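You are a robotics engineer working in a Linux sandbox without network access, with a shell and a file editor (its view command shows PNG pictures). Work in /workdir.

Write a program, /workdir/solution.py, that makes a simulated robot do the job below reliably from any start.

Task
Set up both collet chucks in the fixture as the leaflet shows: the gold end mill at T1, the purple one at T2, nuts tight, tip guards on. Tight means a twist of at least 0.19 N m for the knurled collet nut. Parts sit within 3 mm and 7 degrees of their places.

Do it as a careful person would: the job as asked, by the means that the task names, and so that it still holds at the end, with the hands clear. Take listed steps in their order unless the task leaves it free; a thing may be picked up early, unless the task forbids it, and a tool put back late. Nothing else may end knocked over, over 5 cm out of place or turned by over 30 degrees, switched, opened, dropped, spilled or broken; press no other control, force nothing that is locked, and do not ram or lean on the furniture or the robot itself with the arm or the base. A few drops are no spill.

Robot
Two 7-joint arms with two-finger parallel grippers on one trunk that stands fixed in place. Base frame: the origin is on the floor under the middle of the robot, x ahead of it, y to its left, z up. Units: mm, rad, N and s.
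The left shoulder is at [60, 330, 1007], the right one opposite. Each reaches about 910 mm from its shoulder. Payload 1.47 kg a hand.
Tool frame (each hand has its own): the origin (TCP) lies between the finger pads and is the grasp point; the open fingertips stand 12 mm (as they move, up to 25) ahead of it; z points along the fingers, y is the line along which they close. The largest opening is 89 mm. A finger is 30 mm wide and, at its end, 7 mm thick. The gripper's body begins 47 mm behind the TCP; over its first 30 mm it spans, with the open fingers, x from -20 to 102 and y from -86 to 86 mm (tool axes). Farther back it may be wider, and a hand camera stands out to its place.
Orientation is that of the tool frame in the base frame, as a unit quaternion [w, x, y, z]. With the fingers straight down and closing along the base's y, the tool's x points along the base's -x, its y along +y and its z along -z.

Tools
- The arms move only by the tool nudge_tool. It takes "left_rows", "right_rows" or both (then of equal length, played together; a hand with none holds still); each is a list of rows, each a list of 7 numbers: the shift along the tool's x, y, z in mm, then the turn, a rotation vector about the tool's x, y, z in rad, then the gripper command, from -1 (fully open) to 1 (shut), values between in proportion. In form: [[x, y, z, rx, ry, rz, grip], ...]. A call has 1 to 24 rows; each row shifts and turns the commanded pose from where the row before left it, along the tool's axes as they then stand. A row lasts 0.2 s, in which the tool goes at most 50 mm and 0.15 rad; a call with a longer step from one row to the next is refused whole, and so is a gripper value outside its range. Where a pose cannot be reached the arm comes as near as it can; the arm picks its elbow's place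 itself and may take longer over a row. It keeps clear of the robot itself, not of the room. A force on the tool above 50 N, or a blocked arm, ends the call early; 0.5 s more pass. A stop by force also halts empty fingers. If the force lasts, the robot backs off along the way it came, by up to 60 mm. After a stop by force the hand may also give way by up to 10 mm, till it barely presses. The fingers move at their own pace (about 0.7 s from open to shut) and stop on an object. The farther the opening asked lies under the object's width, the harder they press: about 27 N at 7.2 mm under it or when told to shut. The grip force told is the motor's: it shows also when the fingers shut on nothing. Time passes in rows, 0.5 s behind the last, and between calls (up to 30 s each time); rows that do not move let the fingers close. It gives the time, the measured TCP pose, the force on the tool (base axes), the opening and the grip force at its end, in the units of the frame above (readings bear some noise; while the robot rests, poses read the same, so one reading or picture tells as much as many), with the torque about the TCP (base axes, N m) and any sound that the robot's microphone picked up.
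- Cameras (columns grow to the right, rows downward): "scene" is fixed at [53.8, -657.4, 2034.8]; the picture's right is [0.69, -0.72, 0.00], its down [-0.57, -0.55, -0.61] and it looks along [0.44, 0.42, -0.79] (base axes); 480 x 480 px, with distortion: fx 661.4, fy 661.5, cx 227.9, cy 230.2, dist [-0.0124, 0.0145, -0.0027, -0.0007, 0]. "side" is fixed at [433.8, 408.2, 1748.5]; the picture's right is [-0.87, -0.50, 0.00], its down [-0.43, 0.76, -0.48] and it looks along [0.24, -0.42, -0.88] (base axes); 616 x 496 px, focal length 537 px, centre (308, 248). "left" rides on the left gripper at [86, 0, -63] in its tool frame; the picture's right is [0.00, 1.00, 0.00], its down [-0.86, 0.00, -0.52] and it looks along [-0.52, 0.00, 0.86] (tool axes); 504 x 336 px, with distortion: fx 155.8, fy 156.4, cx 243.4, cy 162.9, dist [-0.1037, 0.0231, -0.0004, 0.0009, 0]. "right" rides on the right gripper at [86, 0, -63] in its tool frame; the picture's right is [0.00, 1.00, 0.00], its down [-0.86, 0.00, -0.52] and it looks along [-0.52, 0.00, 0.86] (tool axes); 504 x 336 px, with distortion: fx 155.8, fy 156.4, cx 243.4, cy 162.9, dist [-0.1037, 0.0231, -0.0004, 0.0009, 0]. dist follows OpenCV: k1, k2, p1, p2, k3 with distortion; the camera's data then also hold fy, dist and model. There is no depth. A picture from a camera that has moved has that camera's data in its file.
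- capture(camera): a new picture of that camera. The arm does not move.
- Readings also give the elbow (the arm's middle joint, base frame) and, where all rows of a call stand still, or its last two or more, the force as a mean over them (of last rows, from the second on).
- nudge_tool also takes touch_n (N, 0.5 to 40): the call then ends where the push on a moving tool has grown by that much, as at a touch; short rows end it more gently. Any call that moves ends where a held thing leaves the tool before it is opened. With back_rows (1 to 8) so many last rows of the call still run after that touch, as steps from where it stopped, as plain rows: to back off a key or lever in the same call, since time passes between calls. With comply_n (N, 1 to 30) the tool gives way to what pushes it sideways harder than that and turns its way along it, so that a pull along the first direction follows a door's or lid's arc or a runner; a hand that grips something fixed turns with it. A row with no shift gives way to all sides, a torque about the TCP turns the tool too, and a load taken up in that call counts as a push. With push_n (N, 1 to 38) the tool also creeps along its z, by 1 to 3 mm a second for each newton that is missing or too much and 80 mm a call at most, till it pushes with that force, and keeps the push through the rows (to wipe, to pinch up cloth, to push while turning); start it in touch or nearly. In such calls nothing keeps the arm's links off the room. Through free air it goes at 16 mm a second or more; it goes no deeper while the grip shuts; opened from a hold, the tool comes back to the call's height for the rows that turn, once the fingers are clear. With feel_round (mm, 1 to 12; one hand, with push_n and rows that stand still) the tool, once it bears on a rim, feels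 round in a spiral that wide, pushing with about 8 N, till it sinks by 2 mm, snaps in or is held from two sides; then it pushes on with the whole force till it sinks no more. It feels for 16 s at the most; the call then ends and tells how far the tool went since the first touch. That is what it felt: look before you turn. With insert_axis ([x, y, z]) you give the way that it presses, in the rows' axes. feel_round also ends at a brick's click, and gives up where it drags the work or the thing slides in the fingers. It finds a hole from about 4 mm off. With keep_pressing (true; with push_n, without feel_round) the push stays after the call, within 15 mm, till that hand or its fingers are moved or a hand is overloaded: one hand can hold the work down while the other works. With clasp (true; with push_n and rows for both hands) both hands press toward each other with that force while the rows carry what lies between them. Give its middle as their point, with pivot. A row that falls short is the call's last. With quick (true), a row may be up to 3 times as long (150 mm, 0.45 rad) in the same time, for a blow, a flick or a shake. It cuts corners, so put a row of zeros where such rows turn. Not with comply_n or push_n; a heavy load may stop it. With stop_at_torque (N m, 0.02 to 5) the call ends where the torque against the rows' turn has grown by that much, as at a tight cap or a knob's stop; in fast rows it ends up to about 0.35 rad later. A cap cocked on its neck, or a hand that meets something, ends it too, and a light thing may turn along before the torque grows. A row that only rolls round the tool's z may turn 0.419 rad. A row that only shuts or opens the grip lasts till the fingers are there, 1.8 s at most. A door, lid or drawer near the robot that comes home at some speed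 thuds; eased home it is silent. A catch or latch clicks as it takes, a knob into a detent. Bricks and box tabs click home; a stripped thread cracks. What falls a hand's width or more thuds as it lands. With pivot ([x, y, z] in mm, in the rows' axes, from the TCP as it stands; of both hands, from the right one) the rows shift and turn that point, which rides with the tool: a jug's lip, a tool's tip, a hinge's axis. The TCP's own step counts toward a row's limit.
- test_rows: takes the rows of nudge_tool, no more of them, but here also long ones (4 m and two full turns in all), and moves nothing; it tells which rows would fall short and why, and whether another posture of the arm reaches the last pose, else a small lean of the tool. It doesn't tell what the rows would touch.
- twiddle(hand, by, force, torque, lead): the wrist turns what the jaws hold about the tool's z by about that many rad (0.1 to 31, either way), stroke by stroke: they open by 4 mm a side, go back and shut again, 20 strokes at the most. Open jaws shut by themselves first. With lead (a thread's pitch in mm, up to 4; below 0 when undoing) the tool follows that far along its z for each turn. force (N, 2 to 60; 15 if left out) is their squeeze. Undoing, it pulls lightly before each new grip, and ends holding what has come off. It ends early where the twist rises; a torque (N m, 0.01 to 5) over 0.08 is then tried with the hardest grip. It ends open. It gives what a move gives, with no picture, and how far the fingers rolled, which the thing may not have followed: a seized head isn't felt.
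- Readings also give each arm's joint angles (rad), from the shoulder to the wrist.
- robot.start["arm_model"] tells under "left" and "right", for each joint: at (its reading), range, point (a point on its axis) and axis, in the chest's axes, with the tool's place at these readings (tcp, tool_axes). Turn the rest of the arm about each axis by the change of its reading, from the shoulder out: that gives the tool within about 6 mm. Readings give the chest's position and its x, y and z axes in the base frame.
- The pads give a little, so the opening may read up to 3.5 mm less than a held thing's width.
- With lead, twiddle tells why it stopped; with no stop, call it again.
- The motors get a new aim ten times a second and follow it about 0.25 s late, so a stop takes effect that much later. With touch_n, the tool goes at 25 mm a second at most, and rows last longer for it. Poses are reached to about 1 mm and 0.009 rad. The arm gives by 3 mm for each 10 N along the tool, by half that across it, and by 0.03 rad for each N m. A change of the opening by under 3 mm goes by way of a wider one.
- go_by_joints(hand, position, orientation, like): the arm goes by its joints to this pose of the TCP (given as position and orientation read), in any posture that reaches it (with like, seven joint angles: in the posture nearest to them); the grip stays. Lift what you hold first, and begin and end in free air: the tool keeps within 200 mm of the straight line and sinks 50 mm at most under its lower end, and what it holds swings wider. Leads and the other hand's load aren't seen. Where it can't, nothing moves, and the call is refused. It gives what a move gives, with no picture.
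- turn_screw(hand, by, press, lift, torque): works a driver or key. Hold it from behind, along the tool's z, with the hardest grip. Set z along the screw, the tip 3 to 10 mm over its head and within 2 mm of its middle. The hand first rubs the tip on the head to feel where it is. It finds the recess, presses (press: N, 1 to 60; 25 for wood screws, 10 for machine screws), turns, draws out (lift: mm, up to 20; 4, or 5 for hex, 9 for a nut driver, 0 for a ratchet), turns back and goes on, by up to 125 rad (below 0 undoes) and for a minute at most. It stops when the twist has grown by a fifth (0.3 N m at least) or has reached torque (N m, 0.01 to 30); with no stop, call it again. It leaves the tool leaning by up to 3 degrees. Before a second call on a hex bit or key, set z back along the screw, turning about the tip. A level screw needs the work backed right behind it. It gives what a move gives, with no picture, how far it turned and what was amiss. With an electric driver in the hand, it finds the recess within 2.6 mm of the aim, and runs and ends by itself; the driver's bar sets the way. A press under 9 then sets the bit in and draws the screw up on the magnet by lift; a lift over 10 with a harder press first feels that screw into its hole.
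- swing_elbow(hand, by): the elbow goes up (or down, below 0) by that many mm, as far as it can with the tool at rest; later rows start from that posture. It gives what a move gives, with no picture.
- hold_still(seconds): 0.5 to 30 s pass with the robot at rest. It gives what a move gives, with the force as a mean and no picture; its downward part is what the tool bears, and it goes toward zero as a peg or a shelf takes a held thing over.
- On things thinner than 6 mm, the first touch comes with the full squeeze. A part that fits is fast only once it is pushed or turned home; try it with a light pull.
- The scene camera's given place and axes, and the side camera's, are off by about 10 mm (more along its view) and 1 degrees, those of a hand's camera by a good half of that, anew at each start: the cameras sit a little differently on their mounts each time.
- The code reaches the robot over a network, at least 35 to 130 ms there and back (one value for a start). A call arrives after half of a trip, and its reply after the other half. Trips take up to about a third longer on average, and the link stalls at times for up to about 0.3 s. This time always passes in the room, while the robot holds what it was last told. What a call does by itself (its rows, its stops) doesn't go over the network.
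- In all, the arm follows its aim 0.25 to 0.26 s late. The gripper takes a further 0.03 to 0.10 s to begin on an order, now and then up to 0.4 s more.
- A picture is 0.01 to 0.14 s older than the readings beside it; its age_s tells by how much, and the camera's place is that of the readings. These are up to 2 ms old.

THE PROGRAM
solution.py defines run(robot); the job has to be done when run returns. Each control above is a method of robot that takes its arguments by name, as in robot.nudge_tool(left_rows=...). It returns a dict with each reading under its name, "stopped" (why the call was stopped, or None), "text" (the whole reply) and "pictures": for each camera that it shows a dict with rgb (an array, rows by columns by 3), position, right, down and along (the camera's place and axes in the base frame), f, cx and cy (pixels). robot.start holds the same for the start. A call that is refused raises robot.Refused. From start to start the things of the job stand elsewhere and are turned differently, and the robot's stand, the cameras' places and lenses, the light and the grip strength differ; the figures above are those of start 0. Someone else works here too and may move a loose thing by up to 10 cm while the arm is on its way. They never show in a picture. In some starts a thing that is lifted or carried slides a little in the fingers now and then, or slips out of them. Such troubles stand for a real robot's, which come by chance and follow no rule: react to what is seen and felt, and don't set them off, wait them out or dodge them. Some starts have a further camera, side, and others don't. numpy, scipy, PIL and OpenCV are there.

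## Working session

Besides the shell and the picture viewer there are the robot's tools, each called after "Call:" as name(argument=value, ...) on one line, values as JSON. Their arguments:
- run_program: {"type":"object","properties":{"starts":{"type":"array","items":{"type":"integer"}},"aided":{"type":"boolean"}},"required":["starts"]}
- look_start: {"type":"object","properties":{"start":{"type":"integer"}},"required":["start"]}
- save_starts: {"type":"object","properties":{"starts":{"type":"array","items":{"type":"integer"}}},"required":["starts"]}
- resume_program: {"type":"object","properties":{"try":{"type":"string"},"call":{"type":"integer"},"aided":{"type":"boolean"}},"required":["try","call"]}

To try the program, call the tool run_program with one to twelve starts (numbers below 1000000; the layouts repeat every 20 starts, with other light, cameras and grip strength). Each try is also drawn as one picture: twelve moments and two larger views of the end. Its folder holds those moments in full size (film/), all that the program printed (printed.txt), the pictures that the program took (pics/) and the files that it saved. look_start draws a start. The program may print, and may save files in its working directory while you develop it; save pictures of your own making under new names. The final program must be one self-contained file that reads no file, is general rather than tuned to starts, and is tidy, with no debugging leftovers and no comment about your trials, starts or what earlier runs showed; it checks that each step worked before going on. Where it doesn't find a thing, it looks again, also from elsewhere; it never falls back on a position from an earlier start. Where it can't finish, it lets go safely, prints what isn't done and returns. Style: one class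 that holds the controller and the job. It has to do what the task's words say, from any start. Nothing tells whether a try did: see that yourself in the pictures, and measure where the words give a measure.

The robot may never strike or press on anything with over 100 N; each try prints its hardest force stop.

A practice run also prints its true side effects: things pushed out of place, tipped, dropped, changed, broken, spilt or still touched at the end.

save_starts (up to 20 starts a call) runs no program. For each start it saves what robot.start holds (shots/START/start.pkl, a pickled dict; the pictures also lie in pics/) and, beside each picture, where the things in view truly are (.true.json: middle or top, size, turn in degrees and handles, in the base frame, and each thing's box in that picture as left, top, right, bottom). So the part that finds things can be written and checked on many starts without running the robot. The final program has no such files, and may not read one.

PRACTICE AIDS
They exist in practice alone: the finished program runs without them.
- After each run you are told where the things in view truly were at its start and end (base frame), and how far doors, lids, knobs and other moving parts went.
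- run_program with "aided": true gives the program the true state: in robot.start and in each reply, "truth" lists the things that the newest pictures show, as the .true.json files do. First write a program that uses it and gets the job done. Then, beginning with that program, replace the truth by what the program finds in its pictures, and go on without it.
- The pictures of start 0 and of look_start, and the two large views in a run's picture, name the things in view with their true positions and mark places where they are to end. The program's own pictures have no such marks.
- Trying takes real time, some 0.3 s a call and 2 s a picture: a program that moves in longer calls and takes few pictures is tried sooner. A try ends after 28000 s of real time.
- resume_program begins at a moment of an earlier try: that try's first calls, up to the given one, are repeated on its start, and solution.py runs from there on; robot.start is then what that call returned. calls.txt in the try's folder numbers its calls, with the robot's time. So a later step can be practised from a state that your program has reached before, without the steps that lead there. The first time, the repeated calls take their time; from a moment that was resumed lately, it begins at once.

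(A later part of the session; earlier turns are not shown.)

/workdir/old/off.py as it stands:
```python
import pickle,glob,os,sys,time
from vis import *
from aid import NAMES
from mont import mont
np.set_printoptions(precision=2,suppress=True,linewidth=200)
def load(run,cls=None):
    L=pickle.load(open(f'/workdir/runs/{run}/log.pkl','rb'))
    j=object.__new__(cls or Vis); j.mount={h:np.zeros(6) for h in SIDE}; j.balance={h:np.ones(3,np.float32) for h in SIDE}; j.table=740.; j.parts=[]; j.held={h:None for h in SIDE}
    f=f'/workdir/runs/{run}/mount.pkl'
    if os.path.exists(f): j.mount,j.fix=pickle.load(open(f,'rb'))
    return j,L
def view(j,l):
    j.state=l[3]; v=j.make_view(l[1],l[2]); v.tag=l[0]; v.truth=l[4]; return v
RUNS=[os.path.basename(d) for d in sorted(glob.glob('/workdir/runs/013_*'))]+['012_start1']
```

```bash
cd /workdir && ls && cat solution.py && cat harness.py && wc -l sol.py
```

```text
__pycache__
aid.py
brief.py
core.py
cover.py
dev.py
dev_solution.py
e1.py
ed.py
fitlib.py
geo.py
harness.py
ik.py
mont.py
off.py
old
pics
runs
sheet.py
shots
sol.py
solution.py
start0
t1.py
t10.py
t11.py
t2.py
t3.py
t4.py
t5.py
t6.py
t7.py
t8.py
t9.py
v
vis.py
import sys; sys.path.insert(0,'/workdir')
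import harness
def run(robot): harness.run(robot,harness.Dropper)
import pickle, traceback, time, sys
from off import *
np.set_printoptions(precision=1,suppress=True,linewidth=200)
def short(k): return ''.join(w[0] for w in k.name.split())
class Dev(ChuckSetter):
    def __init__(s,r):
        super().__init__(r); s.log=[]; s.T=[]; s.depth=[]; s.out=open('dev.txt','w',buffering=1); s.ncall=0
        real=r
        class Proxy:
            def __getattr__(p,n):
                f=getattr(real,n)
                if n in('start','Refused'): return f
                def call(**k):
                    o=f(**k); s.ncall+=1
                    if n=='capture': s.last=o
                    if n=='nudge_tool':
                        heard=[l for l in o['text'].split('\n') if 'heard' in l]
                        if heard: s.say('   ',heard)
                        if 'feel_round' in k: s.say('    FEEL',str(o['stopped'])[:100],[l[:200] for l in o['text'].split('\n') if 'first touch' in l or 'felt' in l])
                    return o
                return call
        s.robot=Proxy()
    def say(s,*a): print(*a,file=s.out)
    def report(s,t): s.say('  SETBACK',str(t)[:200],'t',s.state['t'],'call',s.ncall,s.reading('joint angles'),s.gap())
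    def look(s):
        v=super().look(); s.T=s.last.get('truth') or []
        fr=sys._getframe(1); names=[]
        while fr and len(names)<3:
            if fr.f_code.co_filename.endswith('sol.py'): names.append(fr.f_code.co_name)
            fr=fr.f_back
        s.log.append((' '.join(names[::-1])+' '+getattr(s,'cur',''),s.arm.name,s.last['pictures'][s.arm.name],{k:v for k,v in s.state.items() if k not in('pictures','truth')},s.T))
        return v
    def err(s,kind,pose):
        m=apply(pose,UP*kind.height/2); c=[t for t in s.T if NAMES.get(t['name']) is kind]
        if not c: return 'no truth'
        t=min(c,key=lambda t:np.linalg.norm(t['centre']-m)); return 'err %s tilt %s yaw %.0f'%(m-t['centre'],t['tilt'],t['yaw'])+(' hd %.0f'%heading(pose[:3,2]) if lies(pose) else '')
    def convincing(s,x):
        s.lastq=(x.quality,x.area,x.pose); return ChuckSetter.convincing(x)
    def fit_rims(s,views,level_known=False):
        q=super().fit_rims(views,level_known); s.say('rims',s.arm.name,'%.2f'%q,s.arm.fixture[:3,3],'%.1f'%heading(s.arm.fixture[:3,0]),s.arm.mount[:3],s.arm.mount[3:]*1000); return q
    def take_stock(s,views):
        super().take_stock(views)
        try: s.say('stock #%d'%len(s.log),stock_errors(s,s.log[-4:]))
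        except Exception: s.say('stock',[(p.kind.name,posture(p),s.middle(p)) for p in s.loose])
    def persist(s,step,*a):
        s.cur=short(a[0]) if len(a)>1 else ''
        s.say('STEP',step.__name__,s.cur,a[-1],'t',s.state['t'],'call',s.ncall); return super().persist(step,*a)
    def examine(s,part):
        try: super().examine(part)
        finally: s.say('  examine #%d'%len(s.log),posture(part),'q%.2f'%s.lastq[0],s.hc if part.kind is NUT and hasattr(s,'hc') else '',s.err(part.kind,part.pose))
    def refine(s,part):
        try: return super().refine(part)
        finally: s.say('  refine #%d'%(len(s.log)-1),'q%.2f a%d'%s.lastq[:2],s.err(part.kind,s.lastq[2]))
    def fit_shape(s,*a,**k):
        f=super().fit_shape(*a,**k); s.fits=getattr(s,'fits',[])[-3:]+[f]; return f
    def hole_contrast(s,*a):
        c=super().hole_contrast(*a); s.hc=getattr(s,'hc',[])[-1:]+[round(float(c.max()),2)]; return c
    def inspect(s,kind,station):
        o=None
        try: o=super().inspect(kind,station); return o
        finally: s.say('  inspect #%d'%len(s.log),short(kind),'q',s.hc[-1] if kind is CHUCK else ' '.join('%.2f'%f.quality for f in s.fits),'off',o,'seat',s.err(kind,s.socket(station)@lift(kind.seat)))
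    def plan(s,part,station):
        p=super().plan(part,station); pl=p.pose if p.place is None else p.place
        s.say('  plan',s.middle(part),p.arm.name,'cost %.1f az %.0f->%.0f tilt %.0f->%.0f'%(p.cost,azimuth_of(p.pose),azimuth_of(pl),s.slope(np.linalg.inv(p.pose)),s.slope(np.linalg.inv(pl))),'roll %.0f'%np.degrees(np.arcsin(p.pose[2,1])),'RELAY' if p.place is None else '','call',s.ncall); return p
    def resting_place(s):
        p=super().resting_place(); s.say('  rest',p[:3,3],'az %.0f tilt %.0f'%(azimuth_of(p),s.slope(np.linalg.inv(p))),'call',s.ncall); return p
    def go_by_joints(s,pose,wrist=.9):
        super().go_by_joints(pose,wrist)
        if wrist!=.9: s.say('  bend',np.degrees(s.reading('joint angles')).round(),'gap',s.gap(),'t',s.state['t'])
    def play(s,poses,trust=.4,**k):
        r=super().play(poses,trust,**k); m=step_between(poses[-1],s.pose())*(1,1,1,100,100,100)
        if not r and np.linalg.norm(m)>5 and 'feel_round' not in k: s.say('    miss',m,'rows',len(poses),'call',s.ncall,np.degrees(s.reading('joint angles')).round(),[l[:150] for l in s.state['text'].split('\n') if 'short' in l])
        return r
    def touch(s,end,force,stride=2.5):
        try: return super().touch(end,force,stride)
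        finally: s.say('  touch over end %s'%(s.pose()[:3,3]-end[:3,3]),str(s.state['stopped'])[:30],'F',s.reading('wrist_force'),'gap',s.gap(),'call',s.ncall)
    def release(s):
        s.say('  release foot',(s.pose()@s.load.hold)[:3,3],'gap',s.gap()); super().release()
    def stroke(s,station,*a):
        a0=heading(s.pose()[:3,1]); z0=s.pose()[2,3]; r=super().stroke(station,*a)
        if r or s.gap()<40: s.say('  stroke %.0f dz %.1f'%(wrap(heading(s.pose()[:3,1])-a0),s.pose()[2,3]-z0),str(s.state['stopped'])[:60],'twist %.2f'%ChuckSetter.twist(s,station),'F',s.reading('wrist_force'),'call',s.ncall)
        return r
    def twist(s,station):
        t=super().twist(station); s.out.write(' tw%.2f'%t+('\n' if t>NUT_TWIST else '')); return t
    def save(s):
        pickle.dump(s.log,open('log.pkl','wb'))
        pickle.dump(({a.name:a.mount for a in s.arms},{a.name:a.fixture for a in s.arms}),open('mount.pkl','wb'))
def run(robot,cls=Dev):
    j=cls(robot); t0=time.process_time()
    try: j.run()
    except Exception: j.say(traceback.format_exc()); print('CRASH')
    j.say('END t',j.state['t'],'calls',j.ncall,'pics',len(j.log),'cpu %.0f'%(time.process_time()-t0)); j.save()
def resumed(robot,run,cls=Dev):
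    """Dev object for a resumed try: calibration from the run, things from the truth."""
    j=cls.__new__(cls); st=robot.start
    class R0: start=Fake.start
    ChuckSetter.__init__(j,R0); arms=j.arms
    robot.start.setdefault('arm_model',Fake.start['arm_model'])
    cls.__init__(j,robot)
    m,fx=pickle.load(open(f'/workdir/runs/{run}/mount.pkl','rb'))
    for j.arm in j.arms:
        a=j.arm; a.mount=m[a.name]; a.fixture=fx[a.name]; a.aim=j.pose(); a.parked=np.linalg.norm(a.aim[:3,3]-j.home_pose()[:3,3])<5
        a.opening=0 if j.reading('grasp_force')>5 else min(j.gap()+.3,OPEN)
    j.arm=min(j.arms,key=lambda a:a.parked); j.furniture=[Record(kind=FIXTURE,pose=j.arm.fixture)]
    return j
def fitted_from_truth(j):
    T={tuple(t['centre']):t for c in ('scene','left','right') for t in (j.robot.capture(camera=c).get('truth') or [])}
    return T
def set_fitted(j,items):
    for kind,st in items: j.fitted.append(Record(kind=kind,pose=j.socket(st)@lift(kind.seat),support='station'))
class Dropper(Dev):
    """Practice only: lets go of parts in mid-carry, to exercise the recovery."""
    P=0.6; KINDS=None
    def __init__(s,r):
        super().__init__(r); s.rng=np.random.default_rng(int(r.start['pictures']['scene']['rgb'][::7,::7].sum())); s.done=set(); s.left=None
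    def insert(s,station,azimuth):
        k=(s.load.kind.name,station)
        if k not in s.done and s.rng.random()<s.P and (s.KINDS is None or any(n in k[0] for n in s.KINDS)):
            d=np.linalg.norm((s.socket(station)-s.pose())[:2,3])+150
            s.left=s.rng.uniform(.1,.9)*d
        s.done.add(k)
        try: super().insert(station,azimuth)
        finally: s.left=None
    def play(s,poses,trust=.4,**k):
        if s.left is not None and s.load:
            last=s.arm.aim
            for i,p in enumerate(poses):
                s.left-=np.linalg.norm((p-last)[:3,3]); last=p
                if s.left<0 and i<23:
                    s.left=None; rows=s.rows(poses[:i+2]); rows[-1][6]=1-2*(s.gap()+12)/OPEN
                    s.state=s.robot.nudge_tool(**{s.arm.name+'_rows':rows+[[0]*6+[rows[-1][6]]]}); s.arm.aim=s.pose()
                    s.say('  DROP',s.load.kind.name,'foot',(s.pose()@s.load.hold)[:3,3],'call',s.ncall); s.set_opening(0)
                    return 'practice drop'
        return super().play(poses,trust,**k)
1186 sol.py
```

```bash
cd /workdir && sed -n 1,420p sol.py
```

```text
"""Sets up the two collet chucks in their fixture, in the order of the leaflet.

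The hand cameras are calibrated on the fixture's socket rims, and things are found by fitting coloured
models to the pictures. Each part is lowered by touch and then looked at from two sides. Lengths are in
mm and angles in degrees; a pose is a 4 x 4 matrix, and a thing's pose is that of its foot.
"""
import itertools
from types import SimpleNamespace as Record

import cv2
import numpy as np
from scipy.optimize import least_squares
from scipy.spatial.transform import Rotation

UP = np.array([0.0, 0.0, 1.0])
OPEN = 89.0
PAD = 10.0
FINGER_HALF_WIDTH = 15.0
CAMERA = np.array([86.0, 0.0, -63.0])
LONGEST_STRETCH = 638.0
SOCKET_SPACING = 120.0
TABLE_GREEN = np.array([100.0, 135.0, 115.0])
COLOURS = ('yellow', 'blue', 'purple', 'yellow ring', 'blue ring', 'steel', 'hole', 'dark', 'white', 'bright', 'paper', 'seen')
X, Y, Z, ROLL, PITCH, YAW = range(6)


def frame(position=(0, 0, 0), rotation=np.eye(3)):
    pose = np.eye(4)
    pose[:3, :3], pose[:3, 3] = rotation, position
    return pose


def spin(degrees, lean=0.0):
    """A turn about z, after which z leans towards the new x."""
    return frame(rotation=Rotation.from_euler('ZY', [degrees, lean], degrees=True).as_matrix())


def lift(height):
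    return frame(height * UP)


def apply(pose, points):
    return points @ pose[:3, :3].T + pose[:3, 3]


def wrap(degrees):
    return (degrees + 180) % 360 - 180


def heading(vector):
    return np.degrees(np.arctan2(vector[1], vector[0]))


def step_between(a, b):
    """Shift and rotation vector from pose a to pose b, in the axes of a."""
    step = np.linalg.inv(a) @ b
    return np.r_[step[:3, 3], Rotation.from_matrix(step[:3, :3]).as_rotvec()]


def stepped(pose, step):
    return pose @ frame(step[:3], Rotation.from_rotvec(step[3:]).as_matrix())


def line(start, end, stride, turn=0.14):
    """Poses along the straight way from start to end, at most a stride and a turn (rad) apart."""
    shift, rotation = end[:3, 3] - start[:3, 3], step_between(start, end)[3:]
    count = int(max(1, np.ceil(np.linalg.norm(shift) / stride), np.ceil(np.linalg.norm(rotation) / turn)))
    return [frame(shift * part) @ stepped(start, np.r_[0, 0, 0, rotation * part]) for part in np.arange(1, count + 1) / count]


def arc(start, centre, degrees, stride, sink=0.0):
    """Poses that swing the start round the upright through a centre, sinking on the way."""
    count = int(np.ceil(abs(degrees) / stride))
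    return [frame(centre - UP * sink * part) @ spin(degrees * part) @ frame(-centre) @ start
            for part in np.arange(1, count + 1) / count]


def tool_at(point, azimuth, tilt):
    """Tool pose with the pads at a point; the fingers point down, tilted towards the azimuth."""
    return frame(point) @ spin(azimuth, -tilt) @ np.diag([1, -1, -1, 1]) @ lift(-PAD)


def azimuth_of(tool):
    return heading(tool[:3, 1]) + 90


def soft(value, edge, width):
    return np.clip((value - edge) / width + 0.5, 0, 1)


def ring(radius, height, angles=np.arange(20) * np.pi / 10):
    return np.c_[radius * np.cos(angles), radius * np.sin(angles), np.full(len(angles), height, float)]


def box(x, y, z):
    return np.array(list(itertools.product(x, y, z)), float)


def cone(low, high, low_radius, high_radius, colour, x=0.0):
    return np.vstack([ring(low_radius, low), ring(high_radius, high)]) + (x, 0, 0), colour, 0


def disc(height, radius, facing, colour='hole', x=0.0):
    return ring(radius, height) + (x, 0, 0), colour, facing


def solid(*pieces):
    """A shape of convex pieces, each with its points, its colour and the way along z that it faces, if any."""
    ends = np.cumsum([0] + [len(points) for points, _, _ in pieces])
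    return Record(points=np.vstack([points for points, _, _ in pieces]),
                  levels=np.array([points[:, 2].mean() for points, _, _ in pieces]),
                  pieces=[(slice(a, b), COLOURS.index(colour) + 1, facing)
                          for a, b, (_, colour, facing) in zip(ends, ends[1:], pieces)])


def lies(pose):
    return abs(pose[2, 2]) < 0.7


def part_kind(name, body, crown, **figures):
    """Describes a part by its pieces, of which the crown still shows when it is fitted, and by these figures:

    width, grip: the fingers' opening on it and the pads' height over its foot; side_width, side_grip: the same when it lies.
    spare_grips: other places along it where it can be taken, but only to be moved.
    lean, bed: its tilt and the height of its middle when it lies. seat: its foot's height over the socket's rim when fitted.
    entry, entered: the heights over the seat where it meets its mate and where it is surely in or on it.
    proof: how well the crown must match a picture to show that it is fitted.
    """
    figures = {'side_width': figures['width'], 'spare_grips': (), 'lean': 90, 'bed': figures['radius'], **figures}
    return Record(name=name, shape=solid(*body, *crown), crown=solid(*crown), **figures)


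def collet(colour, bore):
    return part_kind(colour + ' collet',
                     [disc(0, bore, -1), cone(0, 14, 11.7, 12.3, 'steel'), cone(14, 18, 12.4, 12.4, colour + ' ring'),
                      cone(18, 27, 12.4, 12.7, 'steel')],
                     [cone(27, 33, 12.7, 12.9, 'steel'), cone(33, 36, 10, 9, colour + ' ring'), disc(36, bore, 1)],
                     height=36, radius=13, bed=12.5, width=25.5, grip=36, side_grip=34, spare_grips=(18, 3),
                     seat=26, entry=26, entered=18, proof=0.42)


def end_mill(coating, colour, height, radius):
    return part_kind(coating + ' end mill', [cone(0, height - 24.5, radius, radius, 'steel')],
                     [cone(height - 24.5, height, radius - 0.4, radius - 0.4, colour)],
                     height=height, radius=radius, width=2 * radius, grip=height - 2, side_grip=height - 14,
                     spare_grips=(height / 2, 14), seat=26, entry=36, entered=24, proof=0.45)


def guard(colour, radius, seat):
    return part_kind(colour + ' tip guard', [disc(0, radius - 3, -1)], [cone(0, 25, radius, radius, colour)],
                     height=25, radius=radius, width=2 * radius, grip=27, side_grip=18, spare_grips=(6,),
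                     seat=seat, entry=22, entered=15, proof=0.66)


CHUCK = part_kind('chuck', [cone(0, 15, 5.5, 4, 'dark'), cone(15, 66, 9, 16, 'steel'), cone(66, 84, 25, 25, 'dark'),
                            cone(84, 104, 17.5, 17.5, 'steel')], [cone(104, 118, 17, 17, 'bright'), disc(118, 13.9, 1, 'steel')],
                  height=118, radius=25, lean=73, bed=22, width=34, grip=108, side_width=49, side_grip=85,
                  seat=-66, entry=74, entered=20, proof=0.65)
NUT = part_kind('nut', [disc(0, 17.5, -1)], [cone(0, 16, 22.5, 22.5, 'dark'), cone(16, 22, 22.5, 17.5, 'dark'), disc(22, 11, 1)],
                height=22, radius=22.5, width=44, grip=21, side_grip=12, seat=46, entry=48, entered=5, proof=0.48)
COLLETS = collet('yellow', 5.3), collet('blue', 6.3)
MILLS = end_mill('gold', 'yellow', 66, 5), end_mill('purple', 'purple', 73, 6)
GUARDS = guard('yellow', 8.5, 70), guard('blue', 9.5, 77)
PARTS = (CHUCK, CHUCK, NUT, NUT, *COLLETS, *MILLS, *GUARDS)
NUT_PITCH, NUT_TURNS, NUT_TWIST, LEAST_TWIST = 1.5, 3, 0.32, 0.24

# Blocks are the obstacles that a furnishing makes: x, y, half length, half width, rounding, top.
FIXTURE = Record(
    name='fixture', height=84, blocks=[(0, 0, 110, 45, 0, 15), (-60, 0, 0, 0, 33, 84), (60, 0, 0, 0, 33, 84)],
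    shape=solid((box((-110, 110), (-45, 45), (0, 14)), 'blue ring', 0), *[
        piece for x in (-60, 60) for piece in (cone(14, 83, 32, 32, 'blue ring', x), cone(83, 84, 32, 32, 'white', x),
                                               disc(84, 17.6, 1, 'steel', x))]))
LABEL = solid(cone(25, 50, 32, 32, 'yellow'))
LEAFLET = Record(
    name='leaflet', colour='white', height=100, holds=(), places=(),
    blocks=[(0, y / 2, 210, 95 - y / 2, 0, min(2 * y + 30, 265)) for y in range(0, 135, 15)],
    shape=solid(*[(np.array([(x + end, y, z) for end in (0, 70) for y, z in ((-95, 0), (39, 265), (95, 0))], float), 'paper', 0)
                  for x in range(-210, 210, 70)]))
CHUCK_STAND = Record(
    name='chuck stand', colour='dark', height=74, holds=(CHUCK,), places=((-45, 0, 8), (45, 0, 8)),
    blocks=[(0, 0, 85, 38, 0, 74)], shape=solid((box((-85, 85), (-38, 38), (0, 74)), 'dark', 0)))
MILL_STAND = Record(
    name='end mill stand', colour='white', height=30, holds=MILLS, places=((-28, 0, 6), (28, 0, 6)),
    blocks=[(0, 0, 55, 25, 0, 30)], shape=solid((box((-55, 55), (-25, 25), (0, 30)), 'white', 0)))


class Setback(Exception):
    """A step did not work."""


class ChuckSetter:
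    def __init__(self, robot):
        self.robot = robot
        self.state = robot.start
        self.arms = [Record(name=name, side=side, opening=OPEN, parked=False, mount=np.zeros(6), balance=np.ones(3), fixture=None,
                            shoulder=np.add(robot.start['chest position'], robot.start['arm_model'][name]['point'][0]))
                     for name, side in (('left', 1), ('right', -1))]
        self.furniture = []
        self.loose = []
        self.fitted = []
        self.load = None

    # ------------------------------------------------------------------ motion

    def reading(self, name):
        return np.array(self.state[self.arm.name + '_' + name])

    def pose(self):
        w, x, y, z = self.reading('orientation')
        return frame(self.reading('position'), Rotation.from_quat([x, y, z, w]).as_matrix())

    def gap(self):
        return float(self.reading('finger_gap'))

    def rows(self, poses):
        grip = 1 - 2 * self.arm.opening / OPEN
        return [[*map(float, step_between(a, b)), grip] for a, b in zip([self.arm.aim, *poses], poses)]

    def play(self, poses, trust=0.4, **options):
        """Runs through the poses and keeps track of the commanded one. Returns why it stopped, if it did."""
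        rows, self.arm.parked = self.rows(poses), False
        for first in range(0, len(rows), 24):
            self.state = self.robot.nudge_tool(**{self.arm.name + '_rows': rows[first:first + 24]}, **options)
            if self.state['stopped']:
                self.arm.aim = self.pose()
                return self.state['stopped']
        self.arm.aim = stepped(poses[-1], trust * step_between(poses[-1], self.pose()))
        return None

    def path(self, waypoints, stride):
        poses = [pose for start, end in zip([self.arm.aim, *waypoints], waypoints) for pose in line(start, end, stride)]
        return poses + poses[-1:]

    def go(self, *waypoints, stride=40.0, trust=0.6, **options):
        """A move that nothing should stop. A small miss at its end is made good once."""
        for tolerated in (20, 0):
            stopped = self.play(self.path(waypoints, stride), trust, **options)
            miss = np.linalg.norm(step_between(waypoints[-1], self.pose()) * (1, 1, 1, 100, 100, 100))
            if miss < 6 and not stopped:
                return
            self.arm.aim, waypoints = self.pose(), waypoints[-1:]
            if stopped or miss > tolerated:
                raise Setback(stopped or 'the arm fell short')

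    def touch(self, end, force, stride=2.5):
        """Creeps towards a pose until the hand meets that force."""
        stopped = self.play(line(self.arm.aim, end, stride), trust=0, touch_n=force)
        self.check_load()
        return stopped

    def set_opening(self, opening):
        self.arm.opening = float(min(opening, OPEN))
        self.play([self.arm.aim], trust=0)

    def home_pose(self):
        return tool_at(self.arm.shoulder + (400, 0, -10), 0, 20)

    def go_by_joints(self, pose, wrist=0.9):
        """Goes to a pose in the plain posture: elbow up, camera on the far side of the hand, the wrist bent by about so much."""
        x, y, z, w = map(float, Rotation.from_matrix(pose[:3, :3]).as_quat())
        like = [-self.arm.side * float(np.radians(self.bearing(pose[:3, 3]))), 0, 0, 2.3, 0, wrist, 0]
        self.state = self.robot.go_by_joints(hand=self.arm.name, position=pose[:3, 3].tolist(), orientation=[w, x, y, z], like=like)
        self.arm.aim, self.arm.parked = self.pose(), False

    def go_home(self):
        self.go_by_joints(self.home_pose())
        self.arm.parked = True

    def park(self):
        if not self.arm.parked:
            self.bend_wrist(self.home_pose())
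            self.play(self.path(self.route(self.home_pose()), 45))
            self.go_home()

    def use(self, arm):
        """Makes an arm the working one, in an untwisted posture and with the other out of its way."""
        joints = self.reading('joint angles')
        if arm is not self.arm or abs(joints[2]) > 0.9 or abs(joints[4]) > 1.4:
            self.park()
        self.arm = arm

    def use_nearest(self, point):
        self.use(min(self.arms, key=lambda arm: np.linalg.norm(point - arm.shoulder)))

    def in_reach(self, waypoints):
        return 'fall short' not in self.robot.test_rows(**{self.arm.name + '_rows': self.rows(waypoints)})['text']

    # --------------------------------------------------------------- clearance

    @property
    def table(self):
        return self.arm.fixture[2, 3]

    @staticmethod
    def finger_geometry(gap):
        """How far ahead of the TCP the fingertips are at an opening, and the y and z of the outer knuckles."""
        return (np.interp(gap, [0, 45, 70, OPEN], [25, 23, 18, 12]),
                np.interp(gap, [0, 50, OPEN], [55, 75, 86]), np.interp(gap, [0, 50, OPEN], [-43, -55, -73]))

    def hand_points(self, gap):
        """Points on the outline of the gripper, its camera and the wrist, in the tool frame."""
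        tip, knuckle_y, knuckle_z = self.finger_geometry(gap)
        fingers = [(x, side * (gap / 2 + y), tip - back) for side in (-1, 1) for x in (-15, -7.5, 0, 7.5, 15)
                   for y, back in ((0, 0), (7, 0), (7, 8), (13, 15), (13, 28), (14, 42), (22, 55))]
        links = [(x, side * (knuckle_y - inward), knuckle_z + z) for side in (-1, 1) for x in (-10, 10)
                 for inward, z in ((0, 0), (12, 12), (15, -15))]
        body = [(x * half, y, z) for z, half in ((-47, 22), (-70, 28), (-100, 33), (-145, 38))
                for x in (-1, 0, 1) for y in (-52, -26, 0, 26, 52)]
        camera = [(x, y, z) for y in (-14, 0, 14)
                  for x, z in ((95, -57), (108, -76), (73, -72), (84, -64), (88, -95), (55, -100))]
        wrist = [ring(48, z, np.arange(12) * np.pi / 6) for z in (-165, -200, -240, -280)]
        return np.vstack([fingers, links, body, camera, *wrist, box([-56], (-18, 0, 18), (-70, -95, -120)),
                          box([-125], (-45, 0, 45), (-210, -250, -290))])

    def outline(self):
        """Points on the hand as it is now and on what it holds."""
        points = [self.hand_points(self.gap())]
        if self.load:
            kind = self.load.kind
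            points += [apply(self.load.hold, ring(kind.radius, z)[::2]) for z in np.linspace(0, kind.height, 4)]
        return np.vstack(points)

    def obstacles(self, without=None):
        """All that stands on the table, as columns: x, y, heading, half length, half width, rounding, top."""
        columns = [(*apply(thing.pose, np.array([x, y, 0]))[:2], heading(thing.pose[:3, 0]), *size, self.table + top)
                   for thing in self.furniture for x, y, *size, top in thing.kind.blocks]
        for part in self.loose + self.fitted:
            if part is not without and part is not self.load:
                axis, half, radius = part.pose[:3, 2], part.kind.height / 2, part.kind.radius
                centre, level = part.pose[:3, 3] + axis * half, np.hypot(*axis[:2])
                columns.append((*centre[:2], heading(axis), level * half, 0, radius, centre[2] + abs(axis[2]) * half + level * radius))
        return np.array(columns)

    @staticmethod
    def clearance(points, columns):
        x, y, angle, length, width, rounding, top = columns.T[:, :, None]
        cos, sin = np.cos(np.radians(angle)), np.sin(np.radians(angle))
        dx, dy = points[:, 0] - x, points[:, 1] - y
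        along, across = np.abs(dx * cos + dy * sin) - length, np.abs(dy * cos - dx * sin) - width
        beside = np.hypot(np.maximum(along, 0), np.maximum(across, 0)) + np.minimum(np.maximum(along, across), 0) - rounding
        above = points[:, 2] - top
        return np.where((beside > 0) & (above > 0), np.hypot(beside, above), np.maximum(beside, above)).min()

    def headroom(self, poses, points, margin=18.0):
        """How far the poses have to be raised for the points to clear the table and all that is on it."""
        swept, columns = np.vstack([apply(pose, points) for pose in poses]), self.obstacles()
        rise = max(self.table + margin - swept[:, 2].min(), 0)
        while self.clearance(swept + rise * UP, columns) < margin:
            rise += 6
        return rise

    def raised(self, pose, gap=OPEN):
        return lift(self.headroom([pose], self.hand_points(gap))) @ pose

    def route(self, end):
        """Waypoints that lead up, across at the lowest height that clears everything, and down."""
        start = self.arm.aim
        level = max(start[2, 3], end[2, 3])
        corners = [lift(level - pose[2, 3]) @ pose for pose in (start, end)]
        rise = self.headroom([corners[0], *line(*corners, 12.0, 0.1)], self.outline())
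        return [lift(rise) @ corner for corner, base in zip(corners, (start, end)) if level + rise > base[2, 3] + 0.5] + [end]

    def points_ahead(self, pose):
        return (spin(self.bearing(pose[:3, 3]))[:3, 0] @ pose[:3, 2]) > np.sin(np.radians(50))

    def bend_wrist(self, end):
        """Changes between fingers that point down and ahead, if the end needs it. Rows would twist the wrist as it straightens."""
        ahead = [pose for pose in (self.arm.aim, end) if self.points_ahead(pose)]
        if len(ahead) == 1:
            azimuth = self.bearing(ahead[0][:3, 3])
            point = np.r_[apply(ahead[0], -110 * UP)[:2], self.table + 225]
            stages = [(tool_at(point, azimuth, 22), 0.4), (tool_at(point, azimuth, 70), -0.9)]
            (first, _), second = stages if ahead[0] is end else stages[::-1]
            self.go(*self.route(first), stride=30)
            self.go_by_joints(*second)

    def travel(self, end):
        self.bend_wrist(end)
        self.go(*self.route(end), stride=30 if self.load else 45, trust=0.7)
        self.check_load()

    # ------------------------------------------------------------------ vision

    def look(self):
        """A picture from the working hand's camera, with its colours balanced on the green table."""
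        arm = self.arm
        picture = self.robot.capture(camera=arm.name)['pictures'][arm.name]
        rgb = picture['rgb'].astype(np.float32)
        green = (rgb[..., 1] > 1.12 * rgb[..., 0]) & (rgb[..., 1] > 1.02 * rgb[..., 2]) & (rgb[..., 1] > 40)
        if green.sum() > 3000:
            arm.balance = TABLE_GREEN / np.median(rgb[green], axis=0)
        u, _, vt = np.linalg.svd(np.array([picture['right'], picture['down'], picture['along']], float).T)
        view = Record(arm=arm, camera=frame(picture['position'], u @ vt), dist=np.array(picture.get('dist', np.zeros(5)), float),
                      matrix=np.array([[picture['f'], 0, picture['cx']], [0, picture.get('fy', picture['f']), picture['cy']], [0, 0, 1]]),
                      rgb=cv2.GaussianBlur(rgb * arm.balance.astype(np.float32), (0, 0), 0.5))
        self.mark_hand(view)
        self.read_colours(view)
        return view

    @staticmethod
    def project(view, points, mount=None):
        camera = stepped(view.camera, view.arm.mount if mount is None else mount)
        local = (points - camera[:3, 3]) @ camera[:3, :3]
        x, y = local[:, :2].T / np.maximum(local[:, 2], 1.0)
        k1, k2, p1, p2, k3 = view.dist
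        r2 = np.minimum(x * x + y * y, 4.0)
        radial = 1 + r2 * (k1 + r2 * (k2 + r2 * k3))
        bent = np.c_[x * radial + 2 * p1 * x * y + p2 * (r2 + 2 * x * x), y * radial + p1 * (r2 + 2 * y * y) + 2 * p2 * x * y]
        return np.clip(bent * view.matrix.diagonal()[:2] + view.matrix[:2, 2], -2000, 2000)

    @staticmethod
    def on_level(view, pixels, height):
        """Where the rays through the pixels meet a level."""
        camera = stepped(view.camera, view.arm.mount)
        flat = cv2.undistortPointsIter(np.array(pixels, float).reshape(-1, 1, 2), view.matrix, view.dist, None, None,
                                       (cv2.TERM_CRITERIA_COUNT, 30, 0)).reshape(-1, 2)
        rays = np.c_[flat, np.ones(len(flat))] @ camera[:3, :3].T
        return camera[:3, 3] + rays * ((height - camera[2, 3]) / np.minimum(rays[:, 2:], -1e-3))
```

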